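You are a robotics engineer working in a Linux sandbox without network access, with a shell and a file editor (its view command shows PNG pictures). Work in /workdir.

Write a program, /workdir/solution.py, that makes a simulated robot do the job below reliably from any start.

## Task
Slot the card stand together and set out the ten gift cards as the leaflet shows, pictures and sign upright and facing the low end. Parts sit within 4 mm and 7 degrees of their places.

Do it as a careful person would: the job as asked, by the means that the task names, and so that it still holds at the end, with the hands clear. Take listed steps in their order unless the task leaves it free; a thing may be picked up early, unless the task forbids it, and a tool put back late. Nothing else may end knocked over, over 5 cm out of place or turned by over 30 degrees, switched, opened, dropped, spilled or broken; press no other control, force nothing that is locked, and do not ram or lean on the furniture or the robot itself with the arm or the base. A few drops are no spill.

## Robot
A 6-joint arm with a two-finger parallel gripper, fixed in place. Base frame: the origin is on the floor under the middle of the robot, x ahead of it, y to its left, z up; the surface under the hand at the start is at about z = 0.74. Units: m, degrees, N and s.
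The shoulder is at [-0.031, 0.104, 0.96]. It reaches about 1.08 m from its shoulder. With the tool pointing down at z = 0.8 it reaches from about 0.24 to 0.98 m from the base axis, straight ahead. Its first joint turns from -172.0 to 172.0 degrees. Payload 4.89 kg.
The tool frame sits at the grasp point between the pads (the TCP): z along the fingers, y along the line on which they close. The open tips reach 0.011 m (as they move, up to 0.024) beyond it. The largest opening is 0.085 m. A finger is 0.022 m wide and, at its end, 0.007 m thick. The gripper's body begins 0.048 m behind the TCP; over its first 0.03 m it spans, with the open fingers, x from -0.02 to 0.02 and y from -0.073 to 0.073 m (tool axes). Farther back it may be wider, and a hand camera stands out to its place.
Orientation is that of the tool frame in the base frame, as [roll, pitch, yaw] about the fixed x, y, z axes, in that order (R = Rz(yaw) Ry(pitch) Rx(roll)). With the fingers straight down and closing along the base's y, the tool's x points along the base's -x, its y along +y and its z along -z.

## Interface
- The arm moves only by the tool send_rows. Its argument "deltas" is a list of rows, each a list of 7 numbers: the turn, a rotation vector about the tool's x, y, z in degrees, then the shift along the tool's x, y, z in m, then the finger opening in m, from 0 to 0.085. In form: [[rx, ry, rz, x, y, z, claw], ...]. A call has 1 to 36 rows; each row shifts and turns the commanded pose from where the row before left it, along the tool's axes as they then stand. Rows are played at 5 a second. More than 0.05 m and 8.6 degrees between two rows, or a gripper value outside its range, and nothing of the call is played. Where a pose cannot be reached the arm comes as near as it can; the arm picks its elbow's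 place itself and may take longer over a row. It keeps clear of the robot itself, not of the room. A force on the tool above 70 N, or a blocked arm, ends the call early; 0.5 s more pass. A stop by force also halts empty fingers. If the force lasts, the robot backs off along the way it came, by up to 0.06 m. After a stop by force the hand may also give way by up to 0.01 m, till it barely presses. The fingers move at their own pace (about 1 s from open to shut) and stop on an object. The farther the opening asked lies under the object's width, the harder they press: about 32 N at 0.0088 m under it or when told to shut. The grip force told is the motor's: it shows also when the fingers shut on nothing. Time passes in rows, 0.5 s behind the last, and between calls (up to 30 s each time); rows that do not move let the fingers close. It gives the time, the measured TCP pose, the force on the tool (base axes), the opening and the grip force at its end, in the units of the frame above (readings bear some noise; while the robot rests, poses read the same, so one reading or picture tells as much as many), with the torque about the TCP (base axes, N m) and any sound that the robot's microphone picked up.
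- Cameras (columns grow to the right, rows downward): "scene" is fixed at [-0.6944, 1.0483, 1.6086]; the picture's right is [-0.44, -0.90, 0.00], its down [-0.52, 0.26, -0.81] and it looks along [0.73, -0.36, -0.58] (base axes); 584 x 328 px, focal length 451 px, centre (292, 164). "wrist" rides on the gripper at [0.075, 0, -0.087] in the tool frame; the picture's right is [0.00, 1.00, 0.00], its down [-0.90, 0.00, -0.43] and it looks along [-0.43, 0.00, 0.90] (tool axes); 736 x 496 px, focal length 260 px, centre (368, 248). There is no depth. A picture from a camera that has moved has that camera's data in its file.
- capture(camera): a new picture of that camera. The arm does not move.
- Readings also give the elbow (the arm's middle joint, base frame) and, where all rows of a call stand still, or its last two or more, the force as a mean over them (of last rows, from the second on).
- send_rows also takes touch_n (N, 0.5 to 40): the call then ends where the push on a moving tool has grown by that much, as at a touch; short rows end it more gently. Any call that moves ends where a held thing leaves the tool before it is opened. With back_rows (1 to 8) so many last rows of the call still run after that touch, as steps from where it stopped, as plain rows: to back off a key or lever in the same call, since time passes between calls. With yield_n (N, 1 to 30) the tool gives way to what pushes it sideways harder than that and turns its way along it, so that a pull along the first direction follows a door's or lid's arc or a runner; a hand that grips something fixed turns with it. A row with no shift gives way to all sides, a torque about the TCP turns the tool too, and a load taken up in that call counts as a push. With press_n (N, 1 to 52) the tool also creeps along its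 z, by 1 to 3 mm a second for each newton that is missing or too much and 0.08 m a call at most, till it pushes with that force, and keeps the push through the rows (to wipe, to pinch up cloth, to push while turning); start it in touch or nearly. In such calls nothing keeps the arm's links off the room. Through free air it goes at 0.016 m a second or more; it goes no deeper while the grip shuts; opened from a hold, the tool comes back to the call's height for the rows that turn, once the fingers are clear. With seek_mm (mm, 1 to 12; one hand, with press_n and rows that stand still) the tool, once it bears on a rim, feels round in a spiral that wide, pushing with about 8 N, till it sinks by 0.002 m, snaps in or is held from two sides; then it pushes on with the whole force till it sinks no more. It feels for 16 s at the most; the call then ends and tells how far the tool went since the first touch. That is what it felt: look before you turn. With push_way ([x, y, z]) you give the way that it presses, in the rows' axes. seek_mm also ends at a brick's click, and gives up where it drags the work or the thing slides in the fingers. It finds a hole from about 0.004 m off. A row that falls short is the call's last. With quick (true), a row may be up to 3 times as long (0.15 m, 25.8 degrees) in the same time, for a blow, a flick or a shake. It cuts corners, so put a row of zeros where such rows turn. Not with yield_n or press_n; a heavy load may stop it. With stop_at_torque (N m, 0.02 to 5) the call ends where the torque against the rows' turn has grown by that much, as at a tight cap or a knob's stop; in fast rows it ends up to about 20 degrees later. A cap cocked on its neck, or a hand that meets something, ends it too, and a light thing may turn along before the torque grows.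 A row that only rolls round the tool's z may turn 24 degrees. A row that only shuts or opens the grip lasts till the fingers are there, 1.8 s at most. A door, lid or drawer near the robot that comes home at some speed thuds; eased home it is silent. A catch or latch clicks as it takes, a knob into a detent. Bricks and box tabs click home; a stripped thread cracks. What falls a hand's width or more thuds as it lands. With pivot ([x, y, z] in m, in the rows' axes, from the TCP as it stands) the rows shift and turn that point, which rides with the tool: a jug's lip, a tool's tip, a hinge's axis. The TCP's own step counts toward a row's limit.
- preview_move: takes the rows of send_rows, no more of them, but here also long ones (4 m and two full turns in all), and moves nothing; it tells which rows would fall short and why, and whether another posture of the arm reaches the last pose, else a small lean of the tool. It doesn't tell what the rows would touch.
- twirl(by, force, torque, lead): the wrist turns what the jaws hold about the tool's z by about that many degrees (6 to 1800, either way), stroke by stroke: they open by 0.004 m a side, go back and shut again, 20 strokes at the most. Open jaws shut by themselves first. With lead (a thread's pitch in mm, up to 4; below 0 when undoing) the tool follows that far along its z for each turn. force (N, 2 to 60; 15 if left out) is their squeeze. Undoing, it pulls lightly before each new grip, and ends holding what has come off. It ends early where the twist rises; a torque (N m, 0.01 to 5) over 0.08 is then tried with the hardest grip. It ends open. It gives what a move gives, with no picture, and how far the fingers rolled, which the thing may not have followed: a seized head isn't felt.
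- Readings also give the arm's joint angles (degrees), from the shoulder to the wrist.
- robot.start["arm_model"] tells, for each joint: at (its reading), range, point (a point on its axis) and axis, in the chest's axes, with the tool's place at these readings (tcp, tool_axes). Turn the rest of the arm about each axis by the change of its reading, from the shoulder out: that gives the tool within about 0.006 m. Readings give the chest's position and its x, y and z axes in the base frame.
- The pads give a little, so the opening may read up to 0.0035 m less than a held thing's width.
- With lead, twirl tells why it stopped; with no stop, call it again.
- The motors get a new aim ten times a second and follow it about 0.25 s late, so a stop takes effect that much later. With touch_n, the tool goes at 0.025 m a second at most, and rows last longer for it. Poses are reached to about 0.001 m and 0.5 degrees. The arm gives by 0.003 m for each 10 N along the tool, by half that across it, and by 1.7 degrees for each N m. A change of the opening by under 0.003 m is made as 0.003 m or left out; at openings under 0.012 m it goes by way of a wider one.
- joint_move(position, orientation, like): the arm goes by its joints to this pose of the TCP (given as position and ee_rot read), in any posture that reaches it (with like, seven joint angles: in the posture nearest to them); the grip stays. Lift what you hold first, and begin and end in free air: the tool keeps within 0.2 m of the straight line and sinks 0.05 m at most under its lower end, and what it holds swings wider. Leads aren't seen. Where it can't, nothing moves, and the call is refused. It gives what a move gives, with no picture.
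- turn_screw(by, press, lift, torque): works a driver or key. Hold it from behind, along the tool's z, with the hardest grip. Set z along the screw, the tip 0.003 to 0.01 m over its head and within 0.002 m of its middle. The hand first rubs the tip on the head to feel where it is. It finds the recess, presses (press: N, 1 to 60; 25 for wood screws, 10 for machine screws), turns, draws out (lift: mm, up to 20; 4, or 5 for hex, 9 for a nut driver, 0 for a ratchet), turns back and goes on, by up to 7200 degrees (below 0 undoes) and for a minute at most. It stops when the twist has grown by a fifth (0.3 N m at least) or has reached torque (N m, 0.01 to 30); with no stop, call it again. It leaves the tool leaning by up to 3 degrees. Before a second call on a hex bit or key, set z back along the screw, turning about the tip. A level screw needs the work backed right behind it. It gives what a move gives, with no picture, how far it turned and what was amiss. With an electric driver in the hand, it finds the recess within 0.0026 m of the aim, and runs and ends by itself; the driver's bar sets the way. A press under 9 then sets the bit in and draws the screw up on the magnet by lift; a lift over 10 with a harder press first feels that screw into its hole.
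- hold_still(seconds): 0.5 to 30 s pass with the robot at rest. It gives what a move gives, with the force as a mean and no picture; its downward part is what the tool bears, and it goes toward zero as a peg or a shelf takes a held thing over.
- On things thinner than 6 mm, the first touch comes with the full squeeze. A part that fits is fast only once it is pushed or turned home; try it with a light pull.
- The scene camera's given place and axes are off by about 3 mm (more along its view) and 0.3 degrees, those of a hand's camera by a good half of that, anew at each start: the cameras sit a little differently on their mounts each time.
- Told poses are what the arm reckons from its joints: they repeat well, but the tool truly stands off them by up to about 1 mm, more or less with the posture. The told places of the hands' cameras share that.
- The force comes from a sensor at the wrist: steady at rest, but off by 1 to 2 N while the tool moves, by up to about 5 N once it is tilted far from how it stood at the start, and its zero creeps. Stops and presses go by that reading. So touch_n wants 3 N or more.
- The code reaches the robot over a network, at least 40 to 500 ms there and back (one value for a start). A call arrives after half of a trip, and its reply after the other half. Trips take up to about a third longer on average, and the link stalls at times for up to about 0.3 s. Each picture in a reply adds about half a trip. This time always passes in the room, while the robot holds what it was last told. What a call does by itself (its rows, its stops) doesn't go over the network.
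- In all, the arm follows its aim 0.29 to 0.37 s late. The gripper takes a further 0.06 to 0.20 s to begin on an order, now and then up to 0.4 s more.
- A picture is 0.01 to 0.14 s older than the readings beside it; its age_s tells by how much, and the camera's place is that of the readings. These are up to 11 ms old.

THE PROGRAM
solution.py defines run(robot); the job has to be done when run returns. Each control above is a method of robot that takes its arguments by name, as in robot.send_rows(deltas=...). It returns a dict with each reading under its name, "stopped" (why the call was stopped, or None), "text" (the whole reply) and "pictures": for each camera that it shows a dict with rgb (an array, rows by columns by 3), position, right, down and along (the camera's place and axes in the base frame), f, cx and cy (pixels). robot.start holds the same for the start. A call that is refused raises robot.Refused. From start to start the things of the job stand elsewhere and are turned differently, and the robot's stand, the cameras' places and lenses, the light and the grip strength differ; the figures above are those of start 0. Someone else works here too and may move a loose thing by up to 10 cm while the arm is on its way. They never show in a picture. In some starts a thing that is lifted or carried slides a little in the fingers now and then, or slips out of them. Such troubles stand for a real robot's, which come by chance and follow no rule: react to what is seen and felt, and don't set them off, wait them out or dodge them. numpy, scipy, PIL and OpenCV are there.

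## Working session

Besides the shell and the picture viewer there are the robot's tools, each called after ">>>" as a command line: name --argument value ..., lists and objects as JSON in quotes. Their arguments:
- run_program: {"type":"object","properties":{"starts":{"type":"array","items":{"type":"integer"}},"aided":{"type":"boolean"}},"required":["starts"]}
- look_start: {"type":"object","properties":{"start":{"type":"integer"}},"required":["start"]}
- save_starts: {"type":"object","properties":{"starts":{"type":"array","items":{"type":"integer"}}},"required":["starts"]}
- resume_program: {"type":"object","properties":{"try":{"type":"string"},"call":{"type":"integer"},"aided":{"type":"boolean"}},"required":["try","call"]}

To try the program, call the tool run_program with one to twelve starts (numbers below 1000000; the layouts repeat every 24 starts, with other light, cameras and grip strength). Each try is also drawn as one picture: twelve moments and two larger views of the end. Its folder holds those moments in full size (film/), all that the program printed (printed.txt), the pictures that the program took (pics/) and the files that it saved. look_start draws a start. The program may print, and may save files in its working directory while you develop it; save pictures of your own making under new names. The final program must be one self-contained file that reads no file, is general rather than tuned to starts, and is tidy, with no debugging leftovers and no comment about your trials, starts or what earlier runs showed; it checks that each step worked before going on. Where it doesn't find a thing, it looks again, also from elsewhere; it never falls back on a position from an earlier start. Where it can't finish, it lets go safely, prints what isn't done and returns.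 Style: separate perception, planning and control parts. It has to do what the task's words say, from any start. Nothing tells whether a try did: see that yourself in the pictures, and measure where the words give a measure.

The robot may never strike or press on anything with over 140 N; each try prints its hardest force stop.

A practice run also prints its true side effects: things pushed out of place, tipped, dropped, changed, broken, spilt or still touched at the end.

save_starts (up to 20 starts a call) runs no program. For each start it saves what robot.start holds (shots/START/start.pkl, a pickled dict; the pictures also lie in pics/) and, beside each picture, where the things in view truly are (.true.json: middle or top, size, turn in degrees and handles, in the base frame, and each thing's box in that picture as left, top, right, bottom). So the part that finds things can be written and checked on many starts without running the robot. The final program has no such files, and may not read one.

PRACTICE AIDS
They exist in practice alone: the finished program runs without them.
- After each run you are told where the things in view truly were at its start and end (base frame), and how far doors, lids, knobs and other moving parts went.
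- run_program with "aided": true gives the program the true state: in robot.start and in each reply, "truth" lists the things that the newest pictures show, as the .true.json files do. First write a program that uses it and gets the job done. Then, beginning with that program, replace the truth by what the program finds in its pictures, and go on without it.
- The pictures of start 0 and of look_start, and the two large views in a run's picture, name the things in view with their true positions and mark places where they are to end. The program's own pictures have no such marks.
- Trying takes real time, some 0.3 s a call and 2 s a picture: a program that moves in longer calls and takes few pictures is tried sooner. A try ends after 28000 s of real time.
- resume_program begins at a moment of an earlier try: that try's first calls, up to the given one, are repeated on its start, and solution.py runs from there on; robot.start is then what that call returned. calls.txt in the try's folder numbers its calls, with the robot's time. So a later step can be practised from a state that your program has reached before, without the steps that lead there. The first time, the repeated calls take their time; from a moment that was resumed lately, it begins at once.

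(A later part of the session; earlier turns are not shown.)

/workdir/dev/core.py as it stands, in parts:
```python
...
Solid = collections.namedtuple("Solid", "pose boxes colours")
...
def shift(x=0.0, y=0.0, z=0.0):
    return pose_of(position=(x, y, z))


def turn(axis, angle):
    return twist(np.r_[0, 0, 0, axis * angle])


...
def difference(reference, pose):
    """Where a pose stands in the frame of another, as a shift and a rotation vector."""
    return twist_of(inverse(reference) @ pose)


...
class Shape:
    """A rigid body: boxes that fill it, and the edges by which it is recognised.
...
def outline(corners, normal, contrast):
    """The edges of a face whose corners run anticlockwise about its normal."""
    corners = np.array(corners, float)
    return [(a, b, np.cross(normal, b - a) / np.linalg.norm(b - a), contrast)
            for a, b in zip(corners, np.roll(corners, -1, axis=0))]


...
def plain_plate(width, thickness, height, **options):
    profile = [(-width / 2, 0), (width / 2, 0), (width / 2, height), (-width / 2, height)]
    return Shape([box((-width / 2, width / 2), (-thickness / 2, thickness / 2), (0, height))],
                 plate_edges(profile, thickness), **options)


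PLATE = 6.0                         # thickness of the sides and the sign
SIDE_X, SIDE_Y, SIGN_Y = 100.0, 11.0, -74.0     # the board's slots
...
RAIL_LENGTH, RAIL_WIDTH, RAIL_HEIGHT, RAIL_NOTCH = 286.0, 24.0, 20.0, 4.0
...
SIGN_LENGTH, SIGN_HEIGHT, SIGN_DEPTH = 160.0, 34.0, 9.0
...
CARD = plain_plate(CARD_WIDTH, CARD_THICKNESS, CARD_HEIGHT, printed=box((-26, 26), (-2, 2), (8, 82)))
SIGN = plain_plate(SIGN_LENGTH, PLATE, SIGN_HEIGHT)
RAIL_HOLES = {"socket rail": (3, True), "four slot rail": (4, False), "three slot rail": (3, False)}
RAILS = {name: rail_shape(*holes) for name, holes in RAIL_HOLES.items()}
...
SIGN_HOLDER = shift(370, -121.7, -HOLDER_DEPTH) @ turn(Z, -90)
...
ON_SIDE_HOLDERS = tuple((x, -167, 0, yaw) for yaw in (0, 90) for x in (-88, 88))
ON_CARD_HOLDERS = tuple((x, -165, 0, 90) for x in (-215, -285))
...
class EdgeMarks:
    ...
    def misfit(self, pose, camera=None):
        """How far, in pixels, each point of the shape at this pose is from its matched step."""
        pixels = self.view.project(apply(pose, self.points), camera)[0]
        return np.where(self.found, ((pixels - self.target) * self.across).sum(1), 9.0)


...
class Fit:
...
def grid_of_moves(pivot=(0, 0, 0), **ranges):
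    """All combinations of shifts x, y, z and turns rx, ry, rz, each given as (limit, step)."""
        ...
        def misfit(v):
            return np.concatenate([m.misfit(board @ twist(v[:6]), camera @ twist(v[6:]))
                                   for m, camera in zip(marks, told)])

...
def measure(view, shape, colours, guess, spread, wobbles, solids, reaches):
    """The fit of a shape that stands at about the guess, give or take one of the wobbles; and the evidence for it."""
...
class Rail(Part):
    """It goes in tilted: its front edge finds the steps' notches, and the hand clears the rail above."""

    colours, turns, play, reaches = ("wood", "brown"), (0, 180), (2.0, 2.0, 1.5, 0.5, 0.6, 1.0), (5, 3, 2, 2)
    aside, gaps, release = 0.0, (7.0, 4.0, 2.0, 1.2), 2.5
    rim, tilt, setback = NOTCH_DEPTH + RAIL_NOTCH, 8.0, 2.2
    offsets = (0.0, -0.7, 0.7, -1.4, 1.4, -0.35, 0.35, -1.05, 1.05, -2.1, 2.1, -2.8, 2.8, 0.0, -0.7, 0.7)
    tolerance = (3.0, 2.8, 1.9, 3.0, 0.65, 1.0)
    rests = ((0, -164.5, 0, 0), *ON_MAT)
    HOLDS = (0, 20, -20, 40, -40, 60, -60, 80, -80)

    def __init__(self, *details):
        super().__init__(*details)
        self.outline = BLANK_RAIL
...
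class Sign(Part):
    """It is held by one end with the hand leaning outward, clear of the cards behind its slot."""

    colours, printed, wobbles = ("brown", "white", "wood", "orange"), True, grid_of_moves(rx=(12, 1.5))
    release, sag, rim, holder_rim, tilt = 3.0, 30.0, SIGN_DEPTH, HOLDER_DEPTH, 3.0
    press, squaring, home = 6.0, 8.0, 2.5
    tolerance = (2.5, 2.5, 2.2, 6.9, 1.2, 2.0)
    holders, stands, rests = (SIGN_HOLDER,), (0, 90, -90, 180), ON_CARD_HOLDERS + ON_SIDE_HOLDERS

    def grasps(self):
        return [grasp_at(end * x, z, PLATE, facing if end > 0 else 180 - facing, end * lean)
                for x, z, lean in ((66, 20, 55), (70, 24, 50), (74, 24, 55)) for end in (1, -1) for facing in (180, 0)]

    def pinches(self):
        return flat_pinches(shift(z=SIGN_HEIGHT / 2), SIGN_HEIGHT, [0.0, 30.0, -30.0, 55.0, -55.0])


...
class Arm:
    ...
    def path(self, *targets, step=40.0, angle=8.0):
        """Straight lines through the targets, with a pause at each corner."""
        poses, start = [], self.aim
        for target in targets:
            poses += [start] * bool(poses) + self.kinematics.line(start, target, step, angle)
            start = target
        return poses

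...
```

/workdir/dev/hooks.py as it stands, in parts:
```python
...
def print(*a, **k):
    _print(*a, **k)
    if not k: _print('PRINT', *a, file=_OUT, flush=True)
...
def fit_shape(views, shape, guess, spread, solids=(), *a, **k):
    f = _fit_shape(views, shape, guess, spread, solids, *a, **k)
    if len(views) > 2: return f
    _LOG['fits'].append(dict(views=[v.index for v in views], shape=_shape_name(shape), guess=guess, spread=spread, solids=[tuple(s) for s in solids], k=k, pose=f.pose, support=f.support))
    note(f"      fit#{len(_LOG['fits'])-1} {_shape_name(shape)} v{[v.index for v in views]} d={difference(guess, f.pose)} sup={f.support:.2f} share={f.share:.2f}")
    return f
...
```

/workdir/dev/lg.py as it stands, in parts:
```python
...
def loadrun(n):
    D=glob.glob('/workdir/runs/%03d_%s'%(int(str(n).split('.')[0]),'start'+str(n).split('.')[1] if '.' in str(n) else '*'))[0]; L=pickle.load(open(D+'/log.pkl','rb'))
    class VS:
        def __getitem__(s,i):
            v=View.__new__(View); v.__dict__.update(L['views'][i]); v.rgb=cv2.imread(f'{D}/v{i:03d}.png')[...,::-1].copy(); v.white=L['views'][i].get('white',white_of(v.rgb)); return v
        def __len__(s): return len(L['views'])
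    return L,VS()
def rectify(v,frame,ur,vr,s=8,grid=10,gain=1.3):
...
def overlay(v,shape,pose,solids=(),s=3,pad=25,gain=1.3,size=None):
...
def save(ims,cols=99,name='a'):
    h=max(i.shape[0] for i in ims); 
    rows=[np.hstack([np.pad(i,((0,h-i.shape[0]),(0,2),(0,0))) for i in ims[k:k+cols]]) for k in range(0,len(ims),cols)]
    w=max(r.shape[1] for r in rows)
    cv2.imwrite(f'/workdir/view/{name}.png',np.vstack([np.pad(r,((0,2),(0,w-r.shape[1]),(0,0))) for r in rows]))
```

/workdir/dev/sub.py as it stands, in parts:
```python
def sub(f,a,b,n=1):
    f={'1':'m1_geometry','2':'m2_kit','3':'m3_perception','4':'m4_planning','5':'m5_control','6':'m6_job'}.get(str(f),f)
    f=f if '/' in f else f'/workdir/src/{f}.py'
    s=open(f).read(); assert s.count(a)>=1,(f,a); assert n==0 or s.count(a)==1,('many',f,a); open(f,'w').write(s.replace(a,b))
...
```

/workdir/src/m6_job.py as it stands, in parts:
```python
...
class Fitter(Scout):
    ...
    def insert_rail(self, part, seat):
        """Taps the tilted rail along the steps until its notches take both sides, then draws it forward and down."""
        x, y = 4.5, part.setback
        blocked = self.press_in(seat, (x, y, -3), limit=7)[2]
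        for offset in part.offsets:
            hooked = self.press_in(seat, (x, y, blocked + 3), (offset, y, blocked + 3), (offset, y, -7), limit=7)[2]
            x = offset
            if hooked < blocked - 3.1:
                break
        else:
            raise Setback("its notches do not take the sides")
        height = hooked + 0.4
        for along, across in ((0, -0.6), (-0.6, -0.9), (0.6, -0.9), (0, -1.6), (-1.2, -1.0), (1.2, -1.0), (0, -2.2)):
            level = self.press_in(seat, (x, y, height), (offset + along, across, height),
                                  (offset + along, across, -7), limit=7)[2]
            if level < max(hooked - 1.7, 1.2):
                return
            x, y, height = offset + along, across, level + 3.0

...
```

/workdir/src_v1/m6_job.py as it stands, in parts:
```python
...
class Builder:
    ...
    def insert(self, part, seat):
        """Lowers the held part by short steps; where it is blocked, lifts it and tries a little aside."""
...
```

```bash
cd /workdir; cat /tmp/b7.out; cat dev/sec.sh; for s in 12 15; do echo ---- $s; awk '/^== sign/{p=1} p' runs/022_start$s/notes.txt | grep -v "fit#" | cut -c1-170 | head -40; done
```

```text
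Sign 3 failed of 28
Side 1 failed of 28
Topper 10 failed of 60
Rail 2 failed of 60
#!/bin/bash
# sec.sh RUN.START "name" : the notes of that part
r=${1%.*}; s=${1#*.}; f=/workdir/runs/$(printf %03d $r)_start$s/notes.txt
awk -v n="== $2" '/^== /{f=(index($0,n)==1)} f' $f | grep -v "${3:-fit#}" | cut -c1-165
---- 12
== sign move call 388
   recognise sign v 88 edges 0.66 0.56 evidence 0.85
      truth-belief [-2.49  0.15  0.68] yaw -0.2 tilt 0 believed 0.8
   grasp [  88.5    -0.     39.52   -0.   -130.     -0.  ] 30.0 way [ 0.01  0.01 18.  ] 1 False
   gripped 5.8999999999999995 [1.7 1.7 1.3]
   lifted 5.8999999999999995
      truth-belief [-1.98 -0.5   0.54] yaw 0.2 tilt 3 believed 2.9
   feel 399 [ 0.  0. -8.] -> [0.47 0.76 0.61] F [-1.91  1.91 -1.1 ]
   recognise sign v 90 edges 0.59 0.53 evidence 0.83
      truth-belief [-1.46 -1.25  5.96] yaw 0.8 tilt 3 believed 4.0
released sign [-0.65 -0.18  0.12 -3.99  0.31 -0.65] True
      audit four slot rail edges 0.92 evidence 0.24 [ 0.25 -0.71  1.02 -0.54 -0.22  0.05]
      audit three slot rail edges 0.98 evidence 0.40 [-0.02 -0.44  0.13  1.26 -0.05  0.01]
      audit red card edges 0.87 evidence 0.98 [ 0.6  -0.06 -0.09 -0.63  0.15  0.25]
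      audit black card edges 0.86 evidence 0.98 [-1.08  0.67 -0.72 -0.26 -0.14  0.27]
      audit white card edges 0.96 evidence 0.35 [-0.04  0.45 -0.29  0.33  0.08 -0.21]
      audit blue card edges 0.85 evidence 0.84 [ 0.26 -0.16  0.69 -0.38 -0.21 -0.32]
      audit purple card edges 0.95 evidence 0.94 [ 0.28 -0.53  1.28  0.49 -0.11  0.08]
      audit orange card edges 0.93 evidence 0.82 [ 0.56  0.12  1.22  0.49 -0.11 -0.37]
      audit teal card edges 0.88 evidence 0.71 [ 0.51  0.01  0.23 -0.63  0.02  0.08]
      audit pink card edges 0.94 evidence 0.83 [-0.11 -0.12  0.25 -0.2  -0.03 -0.19]
      audit green card edges 0.92 evidence 1.18 [ 0.03 -0.06 -0.4  -0.01 -0.21  0.08]
      audit yellow card edges 0.87 evidence 0.93 [-0.01  0.29 -0.06  0.46 -0.29 -0.27]
      audit left butterfly edges 0.82 evidence 0.17 [ 0.13 -0.57 -0.43 -0.18 -0.31 -0.13]
      audit right butterfly edges 0.83 evidence 0.14 [-0.36  0.2  -1.05  0.4   0.3  -0.18]
      audit sign edges 0.77 evidence 0.84 [-1.3  -0.83  3.58  2.84  1.12  0.52]
PRINT not done: []
PRINT calls 409 views 94 real 1586
---- 15
== sign move call 312
   recognise sign v 68 edges 0.62 0.61 evidence 0.93
      truth-belief [-1.28  0.9   0.08] yaw 0.1 tilt 0 believed 1.4
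   grasp [  88.5    -0.     39.52   -0.   -130.     -0.  ] 30.0 way [ 0.  0. 18.] 1 False
   gripped 5.8999999999999995 [ 2.7 -1.9  2.7]
   lifted 5.8999999999999995
      truth-belief [ 0.64  0.47 -0.  ] yaw -0.6 tilt 3 believed 3.1
   feel 323 [ 0.  0. -8.] -> [0.24 0.36 1.23] F [-1.9  -1.21  0.7 ]
   recognise sign v 70 edges 0.64 0.58 evidence 0.93
      truth-belief [-0.33 -0.93  4.21] yaw 1.0 tilt 3 believed 3.5
released sign [-0.19 -0.15  0.11 -3.5   0.39 -0.77] True
      audit four slot rail edges 0.90 evidence 0.19 [ 0.11 -0.17  0.66  0.31 -0.12  0.17]
      audit three slot rail edges 0.99 evidence 0.39 [ 0.1   0.24 -0.06  0.23  0.17  0.07]
      audit red card edges 0.92 evidence 1.10 [-0.08  0.34 -0.32  0.09  0.19  0.29]
      audit black card edges 0.89 evidence 1.00 [-0.63  0.87 -0.89 -0.32 -0.14  0.41]
      audit white card edges 0.89 evidence 0.30 [ 0.11 -0.24 -0.02 -0.36 -0.09 -0.22]
      audit blue card edges 0.85 evidence 0.88 [ 0.68 -0.33  0.8  -0.2  -0.11 -0.17]
      audit purple card edges 0.98 evidence 0.99 [ 0.62 -0.23  1.07 -0.09 -0.09  0.13]
      audit orange card edges 0.91 evidence 0.81 [ 0.07  0.47  0.6   0.56 -0.07 -0.24]
      audit teal card edges 0.89 evidence 0.82 [ 0.31  0.07  0.29  0.21 -0.21 -0.18]
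      audit pink card edges 0.93 evidence 0.88 [-0.12 -0.36  0.69 -0.3   0.09 -0.08]
      audit green card edges 0.98 evidence 1.21 [ 0.37 -0.6   0.23 -0.65 -0.11 -0.04]
      audit yellow card edges 0.89 evidence 0.93 [-0.02  0.38 -0.   -0.28  0.11 -0.23]
      audit sign edges 0.75 evidence 0.84 [-1.53 -0.4   3.44  2.58  1.38  0.75]
PRINT not done: []
PRINT calls 333 views 74 real 1276
```

```bash
cd /workdir && for s in 10 11 12 13 14 15 16 17 18 19 20 21; do echo "-- $s: $(grep -c '^==' runs/022_start$s/notes.txt) steps; $(grep '^released sign' runs/022_start$s/notes.txt | tr '\n' ' ')"; done; grep -E "^==|PRINT|FOUND" runs/022_start13/notes.txt | cut -c1-150
```

```text
-- 10: 23 steps; released sign [-0.17 -0.84 -0.03 -2.98 -0.08  0.03] True 
-- 11: 22 steps; released sign [ 0.09 -0.44  0.06 -1.75  0.09  0.06] True 
-- 12: 29 steps; released sign [-0.65 -0.18  0.12 -3.99  0.31 -0.65] True 
-- 13: 24 steps; released sign [ 0.27  0.02  0.03  0.31  0.06 -0.28] True 
-- 14: 21 steps; released sign [-0.45 -0.71 -0.01 -1.64 -0.21 -0.01] True 
-- 15: 22 steps; released sign [-0.19 -0.15  0.11 -3.5   0.39 -0.77] True 
-- 16: 22 steps; released sign [-0.31 -0.06  0.11 -1.66 -0.09 -0.06] True 
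-- 17: 20 steps; released sign [-0.53  0.31  0.15  1.53 -0.17 -0.04] True 
-- 18: 22 steps; released sign [-0.66 -0.87 -0.1  -2.46 -0.06  0.  ] True 
-- 19: 21 steps; released sign [-0.74 -0.32  0.04 -1.43 -0.07 -0.03] True 
-- 20: 21 steps; released sign [ 0.28 -0.89 -0.04 -2.45 -0.02  0.  ] True 
-- 21: 22 steps; released sign [-0.08 -0.81 -0.03 -2.92 -0.15  0.07] True 
== left side move call 14
== right side move call 36
== socket rail move call 55
PRINT socket rail: it is not where it should be
== socket rail search call 73
   FOUND#0 socket rail v 18 call 81 mid [ -0.  59. 102.] normal slant 82 edges 0.52 evidence 0.15 TRUE [([1.0, 56.0, 105.0], 14)]
   FOUND#1 socket rail v 22 call 89 mid [-46.  55. 107.] normal slant 7 edges 0.66 evidence 0.12 TRUE [([1.0, 56.0, 105.0], 14)]
   FOUND#2 socket rail v 26 call 97 mid [ -1.  57. 106.] normal slant 173 edges 0.57 evidence 0.15 TRUE [([1.0, 56.0, 105.0], 14)]
   FOUND#3 socket rail v 30 call 105 mid [  0.  57. 101.] normal slant 86 edges 0.40 evidence 0.10 TRUE [([1.0, 56.0, 105.0], 14)]
   FOUND#4 socket rail v 34 call 113 mid [  0.  59. 100.] normal slant 89 edges 0.41 evidence 0.10 TRUE [([1.0, 56.0, 105.0], 14)]
   FOUND#5 socket rail v 38 call 122 mid [ -0.  58. 101.] normal slant 87 edges 0.39 evidence 0.13 TRUE [([1.0, 56.0, 105.0], 14)]
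   FOUND#6 socket rail v 42 call 130 mid [  1.  57. 102.] normal slant 86 edges 0.49 evidence 0.10 TRUE [([1.0, 56.0, 105.0], 14)]
   FOUND#7 socket rail v 46 call 138 mid [ -0.  58. 102.] normal slant 87 edges 0.52 evidence 0.10 TRUE [([1.0, 56.0, 105.0], 14)]
   FOUND#8 socket rail v 50 call 146 mid [  0.  59. 103.] normal slant 78 edges 0.60 evidence 0.15 TRUE [([1.0, 56.0, 105.0], 14)]
== socket rail move call 146
== four slot rail move call 160
== three slot rail move call 177
== red card move call 193
== black card move call 207
== white card move call 221
== blue card move call 235
== purple card move call 249
== purple card move call 261
== orange card move call 275
== orange card move call 287
== teal card move call 301
== pink card move call 315
== pink card move call 327
== green card move call 341
== yellow card move call 355
== yellow card move call 367
== left butterfly move call 381
== right butterfly move call 395
== sign move call 409
PRINT not done: []
PRINT calls 429 views 112 real 1594
```

```bash
cd /workdir && dev/sec.sh 22.13 "socket rail move" | head -50; echo; dev/sec.sh 22.10 "socket rail" | head -50; echo; for s in 10 11 12 13 14 15 16 17 18 19 20 21; do echo $s $(grep -h '^== .* move' runs/022_start$s/notes.txt | awk '{print $2,$3}' | uniq -d | tr '\n' ','); done
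```

```text
== socket rail move call 55
   recognise socket rail v 15 edges 0.98 0.98 evidence 0.97
      truth-belief [ 1.33  0.08 -0.4 ] yaw 179.8 tilt 0 believed 0.1
   grasp [  0.     0.    11.83 180.     0.     0.  ] 38.0 way [-0.   -0.01 18.  ] 1 False
   gripped 24.1 [0.6 0.5 0.7]
   lifted 24.1
      truth-belief [ 0.24 -1.25  0.51] yaw -179.9 tilt 8 believed 7.9
   feel 65 [ 4.5  2.2 -3. ] -> [3.21 2.93 7.76] F [-0.5  -0.35  0.7 ]
   feel 66 [ 0.   2.2 -7. ] -> [-0.11  2.86  3.66] F [-0.35 -0.35  0.5 ]
   feel 67 [ 0.  -0.6 -7. ] -> [-0.12 -0.13  1.88] F [-0.49  0.22  0.7 ]
   recognise socket rail v 17 edges 0.45 0.22 evidence 0.27
PRINT socket rail: it is not where it should be
== socket rail move call 146
   grasp [  0.     0.    11.83 180.     0.     0.  ] 38.0 way [ 0.  0. 18.] 1 False
   gripped 24.1 [-0.8  0.   0.4]
   lifted 24.1
      truth-belief [-0.05 -0.86 -0.1 ] yaw 179.9 tilt 7 believed 8.3
   feel 154 [ 4.5  2.2 -3. ] -> [3.13 2.32 7.08] F [-0.43 -0.56  0.8 ]
   feel 155 [ 0.   2.2 -7. ] -> [0.26 2.66 2.97] F [-0.28 -0.42  0.7 ]
   feel 156 [ 0.  -0.6 -7. ] -> [ 0.23 -0.18 -0.12] F [-0.21  0.64  0.5 ]
   recognise socket rail v 55 edges 0.84 0.84 evidence 0.22
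      truth-belief [ 0.99 -0.72 -0.33] yaw 179.7 tilt 0 believed 0.2
released socket rail [ 0.11 -0.2   0.3  -0.   -0.01  0.07] True

== socket rail move call 44
   recognise socket rail v 15 edges 1.00 1.00 evidence 1.00
      truth-belief [ 1.06  0.41 -0.35] yaw -180.0 tilt 0 believed 0.0
   grasp [  0.     0.    11.83 180.     0.     0.  ] 38.0 way [-0.  0. 18.] 1 False
   gripped 24.0 [0.  0.3 1.2]
   lifted 24.0
      truth-belief [ 0.01 -1.02  0.5 ] yaw -179.7 tilt 8 believed 8.0
   feel 54 [ 4.5  2.2 -3. ] -> [3.16 2.38 7.77] F [-0.21 -0.21  1.  ]
   feel 55 [ 0.   2.2 -7. ] -> [-0.02  2.87  3.68] F [-0.21 -0.21  1.4 ]
   feel 56 [ 0.  -0.6 -7. ] -> [ 0.19 -0.12  1.98] F [-0.35  0.21  1.1 ]
   recognise socket rail v 17 edges 0.45 0.43 evidence 0.22
PRINT socket rail: it is not where it should be
== socket rail search call 62
   FOUND#0 socket rail v 18 call 70 mid [  1.  57. 106.] normal slant 80 edges 0.94 evidence 0.16 TRUE [([1.0, 56.0, 105.0], 10)]
      identify [(0, 824, np.float64(0.91)), (0, 502, np.float64(0.39)), (0, 200, np.float64(0.62)), (0, 491, np.float64(0.5)), (1, 875, np.float64(0.77)), (1, 529, n
      audit left side edges 0.89 evidence 0.78 [ 0.03 -0.51  0.29 -0.2  -0.01  0.02]
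      audit right side edges 0.92 evidence 0.73 [-0.06 -0.33 -0.32 -0.03  0.09 -0.2 ]
      audit four slot rail edges 0.98 evidence 0.76 [ 0.25 -1.22 -0.99 -0.07 -0.06 -0.  ]
      audit three slot rail edges 0.99 evidence 0.88 [ 0.06 -0.67 -0.6  -0.75 -0.18  0.23]
      audit red card edges 0.69 evidence 0.74 [ 0.29 -0.18  0.36 -0.4  -0.02 -0.1 ]
      audit white card edges 0.89 evidence 1.17 [-0.14  0.07  0.04 -0.39 -0.09  0.06]
      audit purple card edges 0.82 evidence 0.70 [ 0.4  -0.07 -0.16 -0.51  0.1  -0.05]
      audit orange card edges 0.88 evidence 0.68 [-0.05 -0.07  0.35 -0.45 -0.03 -0.08]
      audit pink card edges 0.94 evidence 0.76 [ 0.12  0.13 -0.01 -0.25 -0.   -0.01]
      audit yellow card edges 0.78 evidence 0.64 [ 0.25  0.04 -0.11 -0.21  0.01 -0.09]
      audit left butterfly edges 0.92 evidence -0.34 [-0.62 -0.02 -0.01 -0.23 -0.12 -0.02]
      audit right butterfly edges 0.97 evidence -0.01 [-1.02 -1.22  0.83 -0.05 -0.13 -0.23]
      audit sign edges 0.72 evidence -0.29 [-0.6   0.35  0.14  2.58 -0.15  0.08]
PRINT sign: it is no longer where it was
== socket rail move call 78
   grasp [  0.     0.    11.83 180.     0.     0.  ] 38.0 way [ 0.  0. 18.] 1 False
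   gripped 24.0 [-0.3  0.3  0.9]
   lifted 24.0
      truth-belief [ 0.35 -0.79 -0.25] yaw -179.6 tilt 8 believed 7.8
   feel 87 [ 4.5  2.2 -3. ] -> [3.38 2.53 7.57] F [-0.92  0.21  1.5 ]
   feel 88 [ 0.   2.2 -7. ] -> [0.05 1.95 3.49] F [-0.21 -0.07  1.  ]
   feel 89 [ 0.  -0.6 -7. ] -> [-0.1  -0.24  0.58] F [-0.28  1.27  1.  ]
   recognise socket rail v 27 edges 0.82 0.81 evidence 0.22
      truth-belief [-0.17 -0.29 -0.31] yaw -180.0 tilt 0 believed 0.1
released socket rail [ 0.08 -0.36  0.94 -0.01  0.04  0.06] True

10 socket rail,pink card,yellow card,
11 purple card,orange card,pink card,yellow card,
12 left side,orange card,teal card,pink card,yellow card,
13 socket rail,purple card,orange card,pink card,yellow card,
14 orange card,pink card,yellow card,
15 purple card,orange card,pink card,yellow card,
16 white card,yellow card,
17 pink card,yellow card,
18 purple card,orange card,pink card,yellow card,
19 purple card,yellow card,
20 orange card,pink card,yellow card,
21 purple card,orange card,pink card,yellow card,
```

```bash
cd /workdir && cat > /tmp/v.py <<'EOF'
import sys; sys.path.insert(0,'/workdir/dev')
from lg import *
ims=[]
for r,i in (('22.12',88),('22.12',90),('22.11',70),('22.13',18),('22.13',17),('22.10',18)):
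    L,V=loadrun(r); v=V[i]; ims.append(cv2.resize(v.rgb[...,::-1],None,fx=.9,fy=.9))
save(ims,2)
EOF
python3 /tmp/v.py
```

```text
(no output)
```

View /workdir/view/a.png

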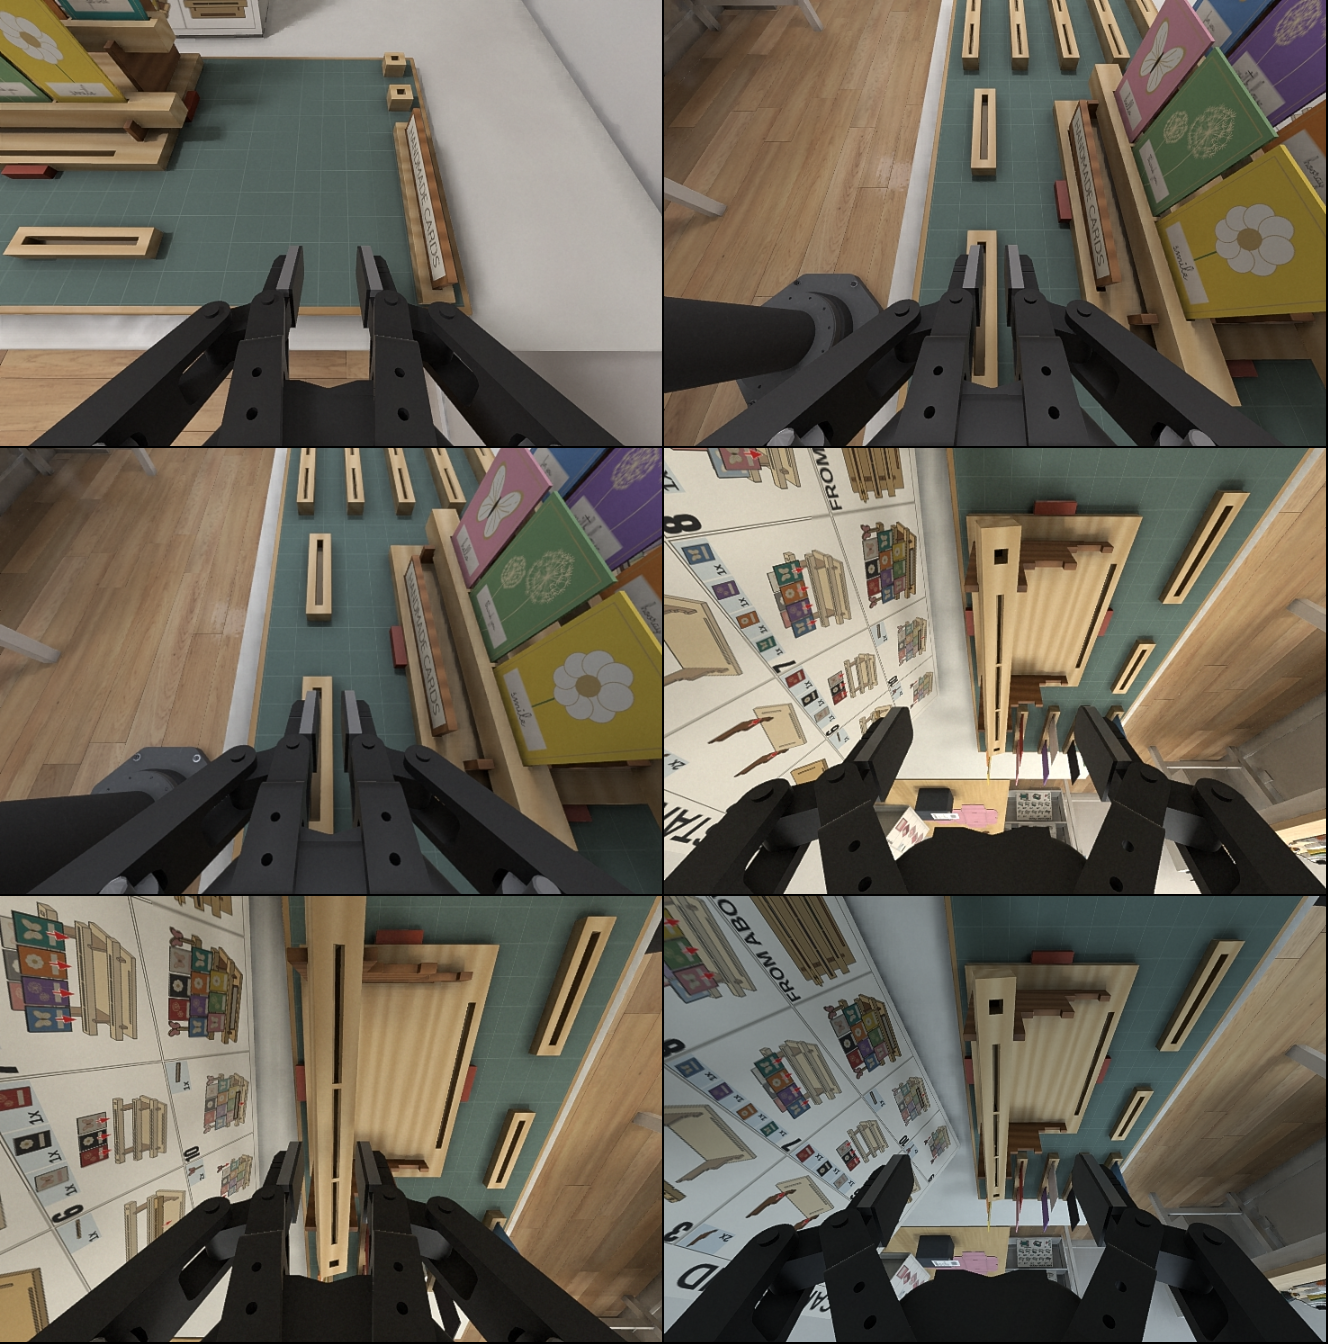

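```bash
cd /workdir && cat > dev/railstat.py <<'EOF'
import sys,re,glob
for f in sorted(sum((glob.glob(f'/workdir/runs/{int(r):03d}_*/notes.txt') for r in sys.argv[1:]),[])):
    for sec in open(f).read().split('\n== ')[1:]:
        if ' rail ' in sec.split('\n')[0] and 'feel' in sec:
            fe=[[float(x) for x in m.split()] for m in re.findall(r'-> \[([^\]]*)\]',sec)]
            ok='True' in ''.join(re.findall(r'released.*',sec))
            print(f.split('/')[-2][:3]+f.split('/')[-2][9:],sec[:4],'ok ' if ok else 'BAD',' '.join('%.1f'%x[2] for x in fe),'y %.1f'%fe[-1][1])
EOF
python3 dev/railstat.py 19 22 | awk '{printf "%s%s", $0, (NR%2?"   |  ":"\n")}'
```

```text
0190 sock ok  7.1 3.1 0.1 y 0.1   |  0190 thre ok  7.5 7.7 7.7 3.7 0.7 y 0.0
0191 sock ok  7.6 7.5 7.4 7.3 7.1 2.9 0.4 y 0.1   |  0191 four ok  7.4 7.5 7.4 3.2 -0.1 y 0.2
0191 thre ok  7.5 7.1 7.3 6.9 6.8 2.3 -0.1 y 0.5   |  0192 sock ok  7.0 3.1 0.1 y 1.0
0192 four ok  7.3 3.2 0.8 y 0.6   |  0192 thre ok  7.7 3.5 1.0 y 0.7
0194 sock ok  7.0 6.0 7.0 7.2 6.9 6.9 3.0 1.0 y 0.1   |  0194 four ok  7.2 2.7 0.4 y 0.6
0194 thre ok  7.7 3.6 0.8 y 0.6   |  0195 sock BAD 7.8 7.4 7.5 3.6 2.4 2.7 3.6 y -1.0
0195 sock ok  7.5 7.8 7.8 3.3 0.6 y 0.2   |  0195 four ok  7.6 5.7 7.5 3.4 0.7 y 0.6
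0195 thre ok  7.5 7.6 7.5 3.4 0.4 y 0.7   |  0196 sock BAD 7.0 2.9 2.6 2.6 3.0 y -0.7
0196 sock ok  7.3 5.2 2.9 0.1 y 0.3   |  0196 four ok  8.2 4.1 1.6 y 0.4
0196 thre ok  7.7 3.6 0.7 y 0.1   |  0198 sock ok  7.0 3.1 2.6 2.9 1.8 y -1.0
0198 four ok  7.8 7.6 3.8 0.6 y 0.1   |  0199 sock ok  7.3 3.5 0.9 y 0.4
0199 four ok  7.3 3.4 0.6 y 0.8   |  0199 thre ok  7.7 3.5 4.8 4.8 3.7 y 0.3
02210 sock BAD 7.8 3.7 2.0 y -0.1   |  02210 sock ok  7.6 3.5 0.6 y -0.2
02210 four ok  7.3 2.9 0.3 y -0.5   |  02210 thre ok  7.4 5.4 3.3 0.4 y -0.2
02211 sock ok  7.2 2.8 0.4 y 0.3   |  02211 four ok  7.3 3.3 0.8 y -0.2
02211 thre ok  7.7 7.8 3.6 0.9 y 0.3   |  02212 sock ok  6.8 2.9 0.1 y 0.6
02212 four ok  7.2 2.9 0.2 y 0.5   |  02212 thre ok  7.5 7.6 3.2 0.8 y 0.5
02213 sock BAD 7.8 3.7 1.9 y -0.1   |  02213 sock ok  7.1 3.0 -0.1 y -0.2
02213 four ok  7.1 4.1 2.9 -0.1 y -0.1   |  02213 thre ok  7.3 3.5 0.6 y -0.3
02214 sock ok  6.9 3.1 0.9 y 0.3   |  02214 four ok  7.4 3.4 0.8 y 0.9
02214 thre ok  7.6 3.4 0.8 y 0.8   |  02215 sock ok  7.0 5.1 7.0 3.1 0.2 y -0.1
02215 four ok  7.1 3.7 0.2 y -0.2   |  02215 thre ok  7.5 3.5 0.6 y 0.1
02216 sock ok  6.9 2.9 0.7 y 1.0   |  02216 four ok  7.3 7.2 7.1 7.0 7.0 7.0 2.9 0.8 y 0.7
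02216 thre ok  7.5 3.3 0.7 y 0.6   |  02217 sock ok  7.2 3.3 0.3 y -0.5
02217 four ok  7.1 3.2 1.5 0.5 y -0.7   |  02217 thre ok  7.3 3.4 0.4 y 0.2
02218 sock ok  7.0 7.0 7.0 3.0 0.2 y 0.3   |  02218 four ok  7.2 7.1 7.0 3.0 0.4 y 0.4
02218 thre ok  7.4 3.5 0.6 y 0.2   |  02219 sock ok  6.8 7.0 6.9 4.9 6.8 3.0 -0.0 y 0.5
02219 four ok  8.1 7.5 7.7 3.8 1.1 y 0.3   |  02219 thre ok  7.6 6.5 7.4 3.4 0.6 y 0.4
02220 sock ok  7.4 3.3 0.4 y 0.3   |  02220 four ok  7.3 3.2 0.4 y 0.4
02220 thre ok  7.4 3.5 0.6 y 0.2   |  02221 sock ok  7.2 3.0 0.0 y -0.3
02221 four ok  7.2 3.0 0.1 y -0.3   |  02221 thre ok  7.9 3.5 2.0 2.5 1.0 y -0.5
```

```bash
cd /workdir && cat > /tmp/v.py <<'EOF'
import sys; sys.path.insert(0,'/workdir/dev')
from lg import *
ims=[]
for r in ('22.11','22.12','22.17'):
    L,V=loadrun(r); ck=L['checkpoints']; kit=ck[max(ck)]['kit']
    F=[f for f in L['fits'] if f['shape']=='SIGN']
    vs=sorted({f['views'][0] for f in F if len(f['views'])==1})[-2:]
    for i in vs:
        f=max((f for f in F if f['views']==[i]),key=lambda f:f['support']); sol=[Solid(*s) for s in f['solids']]
        ims.append(overlay(V[i],SIGN,f['pose'],sol,size=(220,440),pad=12))
    print(r,vs,len(V))
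    if r=='22.11':
        seat=f['pose']; R=[rectify(V[j],seat@shift(y=-3),(-95,95),(-5,42),s=7) for j in (len(V)-3,len(V)-2)]
save(ims); a=cv2.imread('/workdir/view/a.png'); save([a]+R,1)
EOF
python3 /tmp/v.py
```

```text
22.11 [68, 70] 74
22.12 [88, 90] 94
22.17 [64, 66] 70
```

View /workdir/view/a.png

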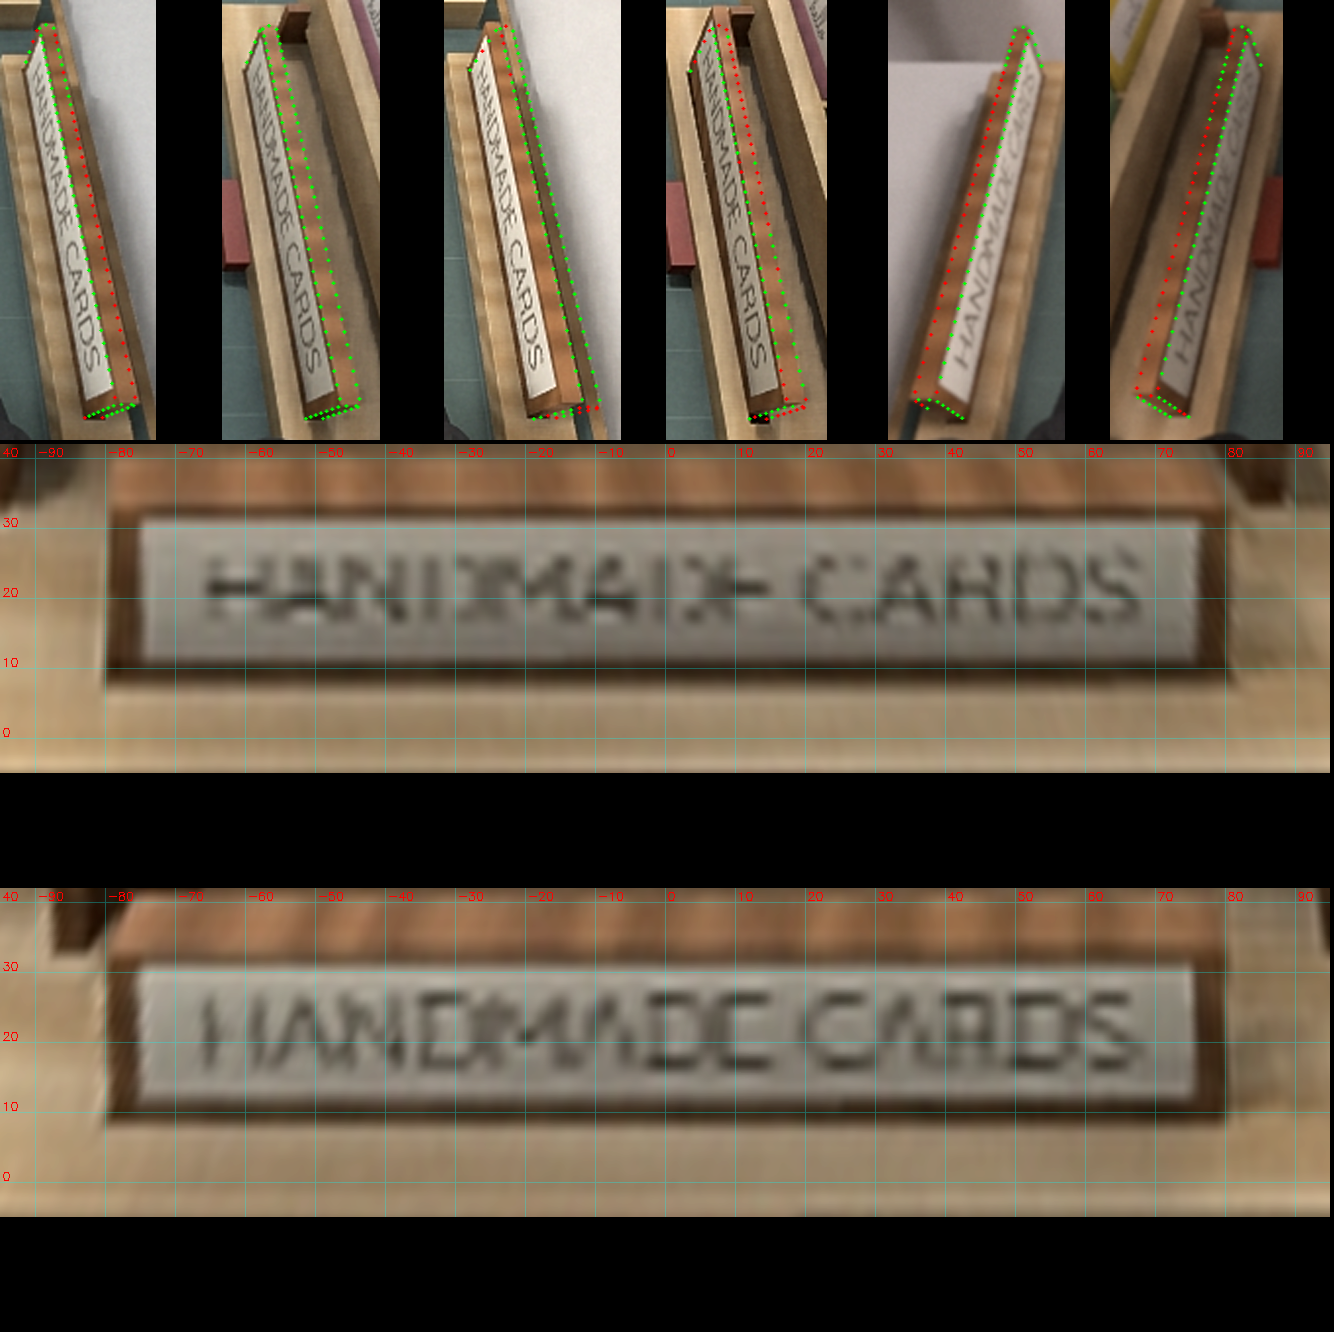

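```bash
cd /workdir && cat > /tmp/e1.py <<'EOF'
import sys; sys.path.insert(0,'/workdir/dev')
from sub import *
sub(2,'''SIGN = plain_plate(SIGN_LENGTH, PLATE, SIGN_HEIGHT)
''','''BLANK_SIGN = plain_plate(SIGN_LENGTH, PLATE, SIGN_HEIGHT)
# The sign is measured by its white label, which outshines the top edge next to it.
SIGN = Shape(BLANK_SIGN.boxes, [
    *outline([(x, -PLATE / 2, z) for x, z in ((-75, 11.5), (75, 11.5), (75, 31.5), (-75, 31.5))], -Y, 1),
    *(edge for edge in BLANK_SIGN.edges if not all(end[1] < 0 < end[2] for end in edge[:2]))])
''')
sub(4,'''    colours, printed, wobbles = ("brown", "white", "wood", "orange"), True, grid_of_moves(rx=(12, 1.5))
''','''    colours, printed, play = ("brown", "white", "wood", "orange"), True, (1.0, 0.5, 1.0, 1.5, 0.6, 0.4)
    wobbles = [shift(z=abs(rise) / 2) @ turn(Y, np.degrees(rise / SIGN_LENGTH)) @ lean
               for rise in (0, SIGN_DEPTH, -SIGN_DEPTH) for lean in grid_of_moves(rx=(9, 1.5))]
''')
sub(4,'''    holders, stands, rests = (SIGN_HOLDER,), (0, 90, -90, 180), ON_CARD_HOLDERS + ON_SIDE_HOLDERS
''','''    holders, stands, rests = (SIGN_HOLDER,), (0, 90, -90, 180), ON_CARD_HOLDERS + ON_SIDE_HOLDERS

    def __init__(self, *details):
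        super().__init__(*details)
        self.outline = BLANK_SIGN
''')
sub(4,'''    aside, gaps, release = 0.0, (7.0, 4.0, 2.0, 1.2), 2.5
''','''    wobbles = [shift(z=1.5 * abs(tip) / 7 + 2.3 * abs(end)) @ turn(Y, 1.3 * end)
               @ shift(z=RAIL_NOTCH - RAIL_HEIGHT) @ turn(X, tip) @ shift(z=RAIL_HEIGHT - RAIL_NOTCH)
               for tip in (0, 7, -7, 14, -14) for end in (0, 1, -1)]
    aside, gaps, release = 0.0, (7.0, 4.0, 2.0, 1.2), 2.5
''')
sub(6,'max(hooked - 1.7, 1.2)','max(hooked - 2.4, 1.1)')
EOF
python3 /tmp/e1.py && ./build.sh src/m6_job.py dev/hooks.py && cat > /tmp/v.py <<'EOF'
import sys; sys.path.insert(0,'/workdir/dev')
from lg import *
for s in range(10,22):
    L,V=loadrun(f'22.{s}'); ck=L['checkpoints']; kit=ck[max(ck)]['kit']
    F=[f for f in L['fits'] if f['shape']=='SIGN']
    vs=sorted({f['views'][0] for f in F if len(f['views'])==1})[-2:]; out=''
    for i,g in zip(vs,(kit@SIGN_HOLDER,kit@shift(0,SIGN_Y,-9))):
        f=next(f for f in F if f['views']==[i]); sol=[Solid(*q) for q in f['solids']]
        fit,ev=measure(V[i],SIGN,Sign.colours,g,Sign.play,Sign.wobbles,sol,Sign.reaches)
        out+=' %s %.2f %.2f'%(difference(g,fit.pose).round(1),fit.share,ev)
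    f2=fit_shape([V[j] for j in (i,len(V)-3,len(V)-2)],SIGN,fit.pose,(3,3,3,3,3,3),sol)
    res=[]
    for e in range(4):
        m=f2.marks[1]; r=m.misfit(f2.pose)[m.edge==e]; res.append(np.median(r) if len(r) else np.nan)
    print(s,out,'|',difference(g,f2.pose).round(1),'%.2f'%f2.share,np.round(res,1))
EOF
python3 /tmp/v.py
```

```text
10  [-0.1  0.1 -0.2  0.3 -0.2 -0. ] 0.98 0.70 [ 0.3 -0.3  1.1  0.4 -0.4 -0.2] 0.98 0.76 | [-0.3 -0.7  2.3  0.4  0.1  0.1] 0.96 [-0.2  0.   0.2 -0.4]
11  [-1.5  0.7  0.7 -0.1 -0.  -0. ] 0.97 0.80 [ 0.5  0.2  0.7 -0.   0.1  0.1] 0.99 0.79 | [ 0.3  0.7 -0.4 -0.   0.2  0.2] 0.97 [ 0.1  1.1 -0.1 -0.5]
12  [-0.4 -0.5  3.2  0.8 -1.4 -0.6] 0.95 0.89 [-0.5  1.1  1.7 -1.   1.1 -1. ] 0.84 0.70 | [-2.6  0.   5.   0.1  3.1 -0. ] 0.98 [ 0.1  0.5 -0.3 -0.3]
13  [-0.7 -0.5  2.3  0.8  1.5  0.5] 0.98 0.77 [ 0.9 -0.3 -0.1 -0.1 -0.1 -0.2] 0.97 0.74 | [-0.6 -1.6  3.7  0.8  0.8  0.5] 0.93 [-0.3 -1.   0.5 -0.1]
14  [-0.7  0.2 -0.1 -0.1 -0.4 -0.2] 0.97 0.69 [ 0.7 -0.4  1.   0.5 -0.7 -0.1] 0.98 0.66 | [ 0.5 -0.2  0.3  0.4 -0.2  0.1] 0.99 [-0.1  0.   0.1  0.3]
15  [-1.4  0.5  0.6 -0.2  0.3  0.1] 0.99 0.78 [-1.5  0.9  2.7 -0.7  2.1 -0.8] 0.90 0.87 | [-2.8 -0.   5.5  0.1  3.2 -0.2] 0.98 [-0.1 -0.3  0.1  0.3]
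16  [-0.9  0.1 -0.1 -0.1 -0.4 -0.1] 0.98 0.82 [ 0.1 -0.   1.4  0.3 -0.4 -0.1] 0.98 0.81 | [ 1.4  1.1 -1.7 -0.4 -0.9 -0.5] 0.96 [ 0.1  0.9 -0.1  0.4]
17  [ 0.  -0.1  1.1  0.2 -0.8 -0.3] 0.96 0.72 [ 0.1 -0.   0.6  0.6 -0.1 -0.3] 0.86 0.73 | [-0.1 -0.2  1.3  1.1  0.  -0.2] 0.89 [-0.1  0.2 -0.2  0.1]
18  [ 0.3  0.1 -0.1 -0.2 -0.1 -0.1] 0.98 0.73 [-0.5 -0.4 -0.1  0.3 -0.2 -0.4] 0.98 0.68 | [-0.9 -0.7  0.8  0.5  0.1 -0.2] 0.97 [-0.3 -0.1  0.2  0.1]
19  [-0.6  0.2 -0.1 -0.  -0.3 -0.1] 0.99 0.77 [-0.2 -0.4  0.2 -0.  -0.1 -0.2] 0.99 0.83 | [-0.4 -0.6  0.8  0.2  0.  -0.2] 0.99 [-0.1  0.1 -0.3  0.2]
20  [-0.6  0.4  0.3  0.1 -0.1 -0.1] 0.98 0.73 [ 1.3 -0.1  0.6  0.2  0.1  0. ] 0.97 0.80 | [ 1.1 -0.1  0.8  0.4  0.1  0.1] 0.99 [ 0.   0.1 -0.1  0.3]
21  [-0.1 -0.1  0.4  0.4 -0.5 -0.2] 0.97 0.77 [-0.3 -0.2  0.4  0.3 -0.2 -0.2] 0.96 0.67 | [-0.3 -0.2  0.5  0.4 -0.1 -0.2] 0.98 [-0.2  0.4  0.  -0.2]
```

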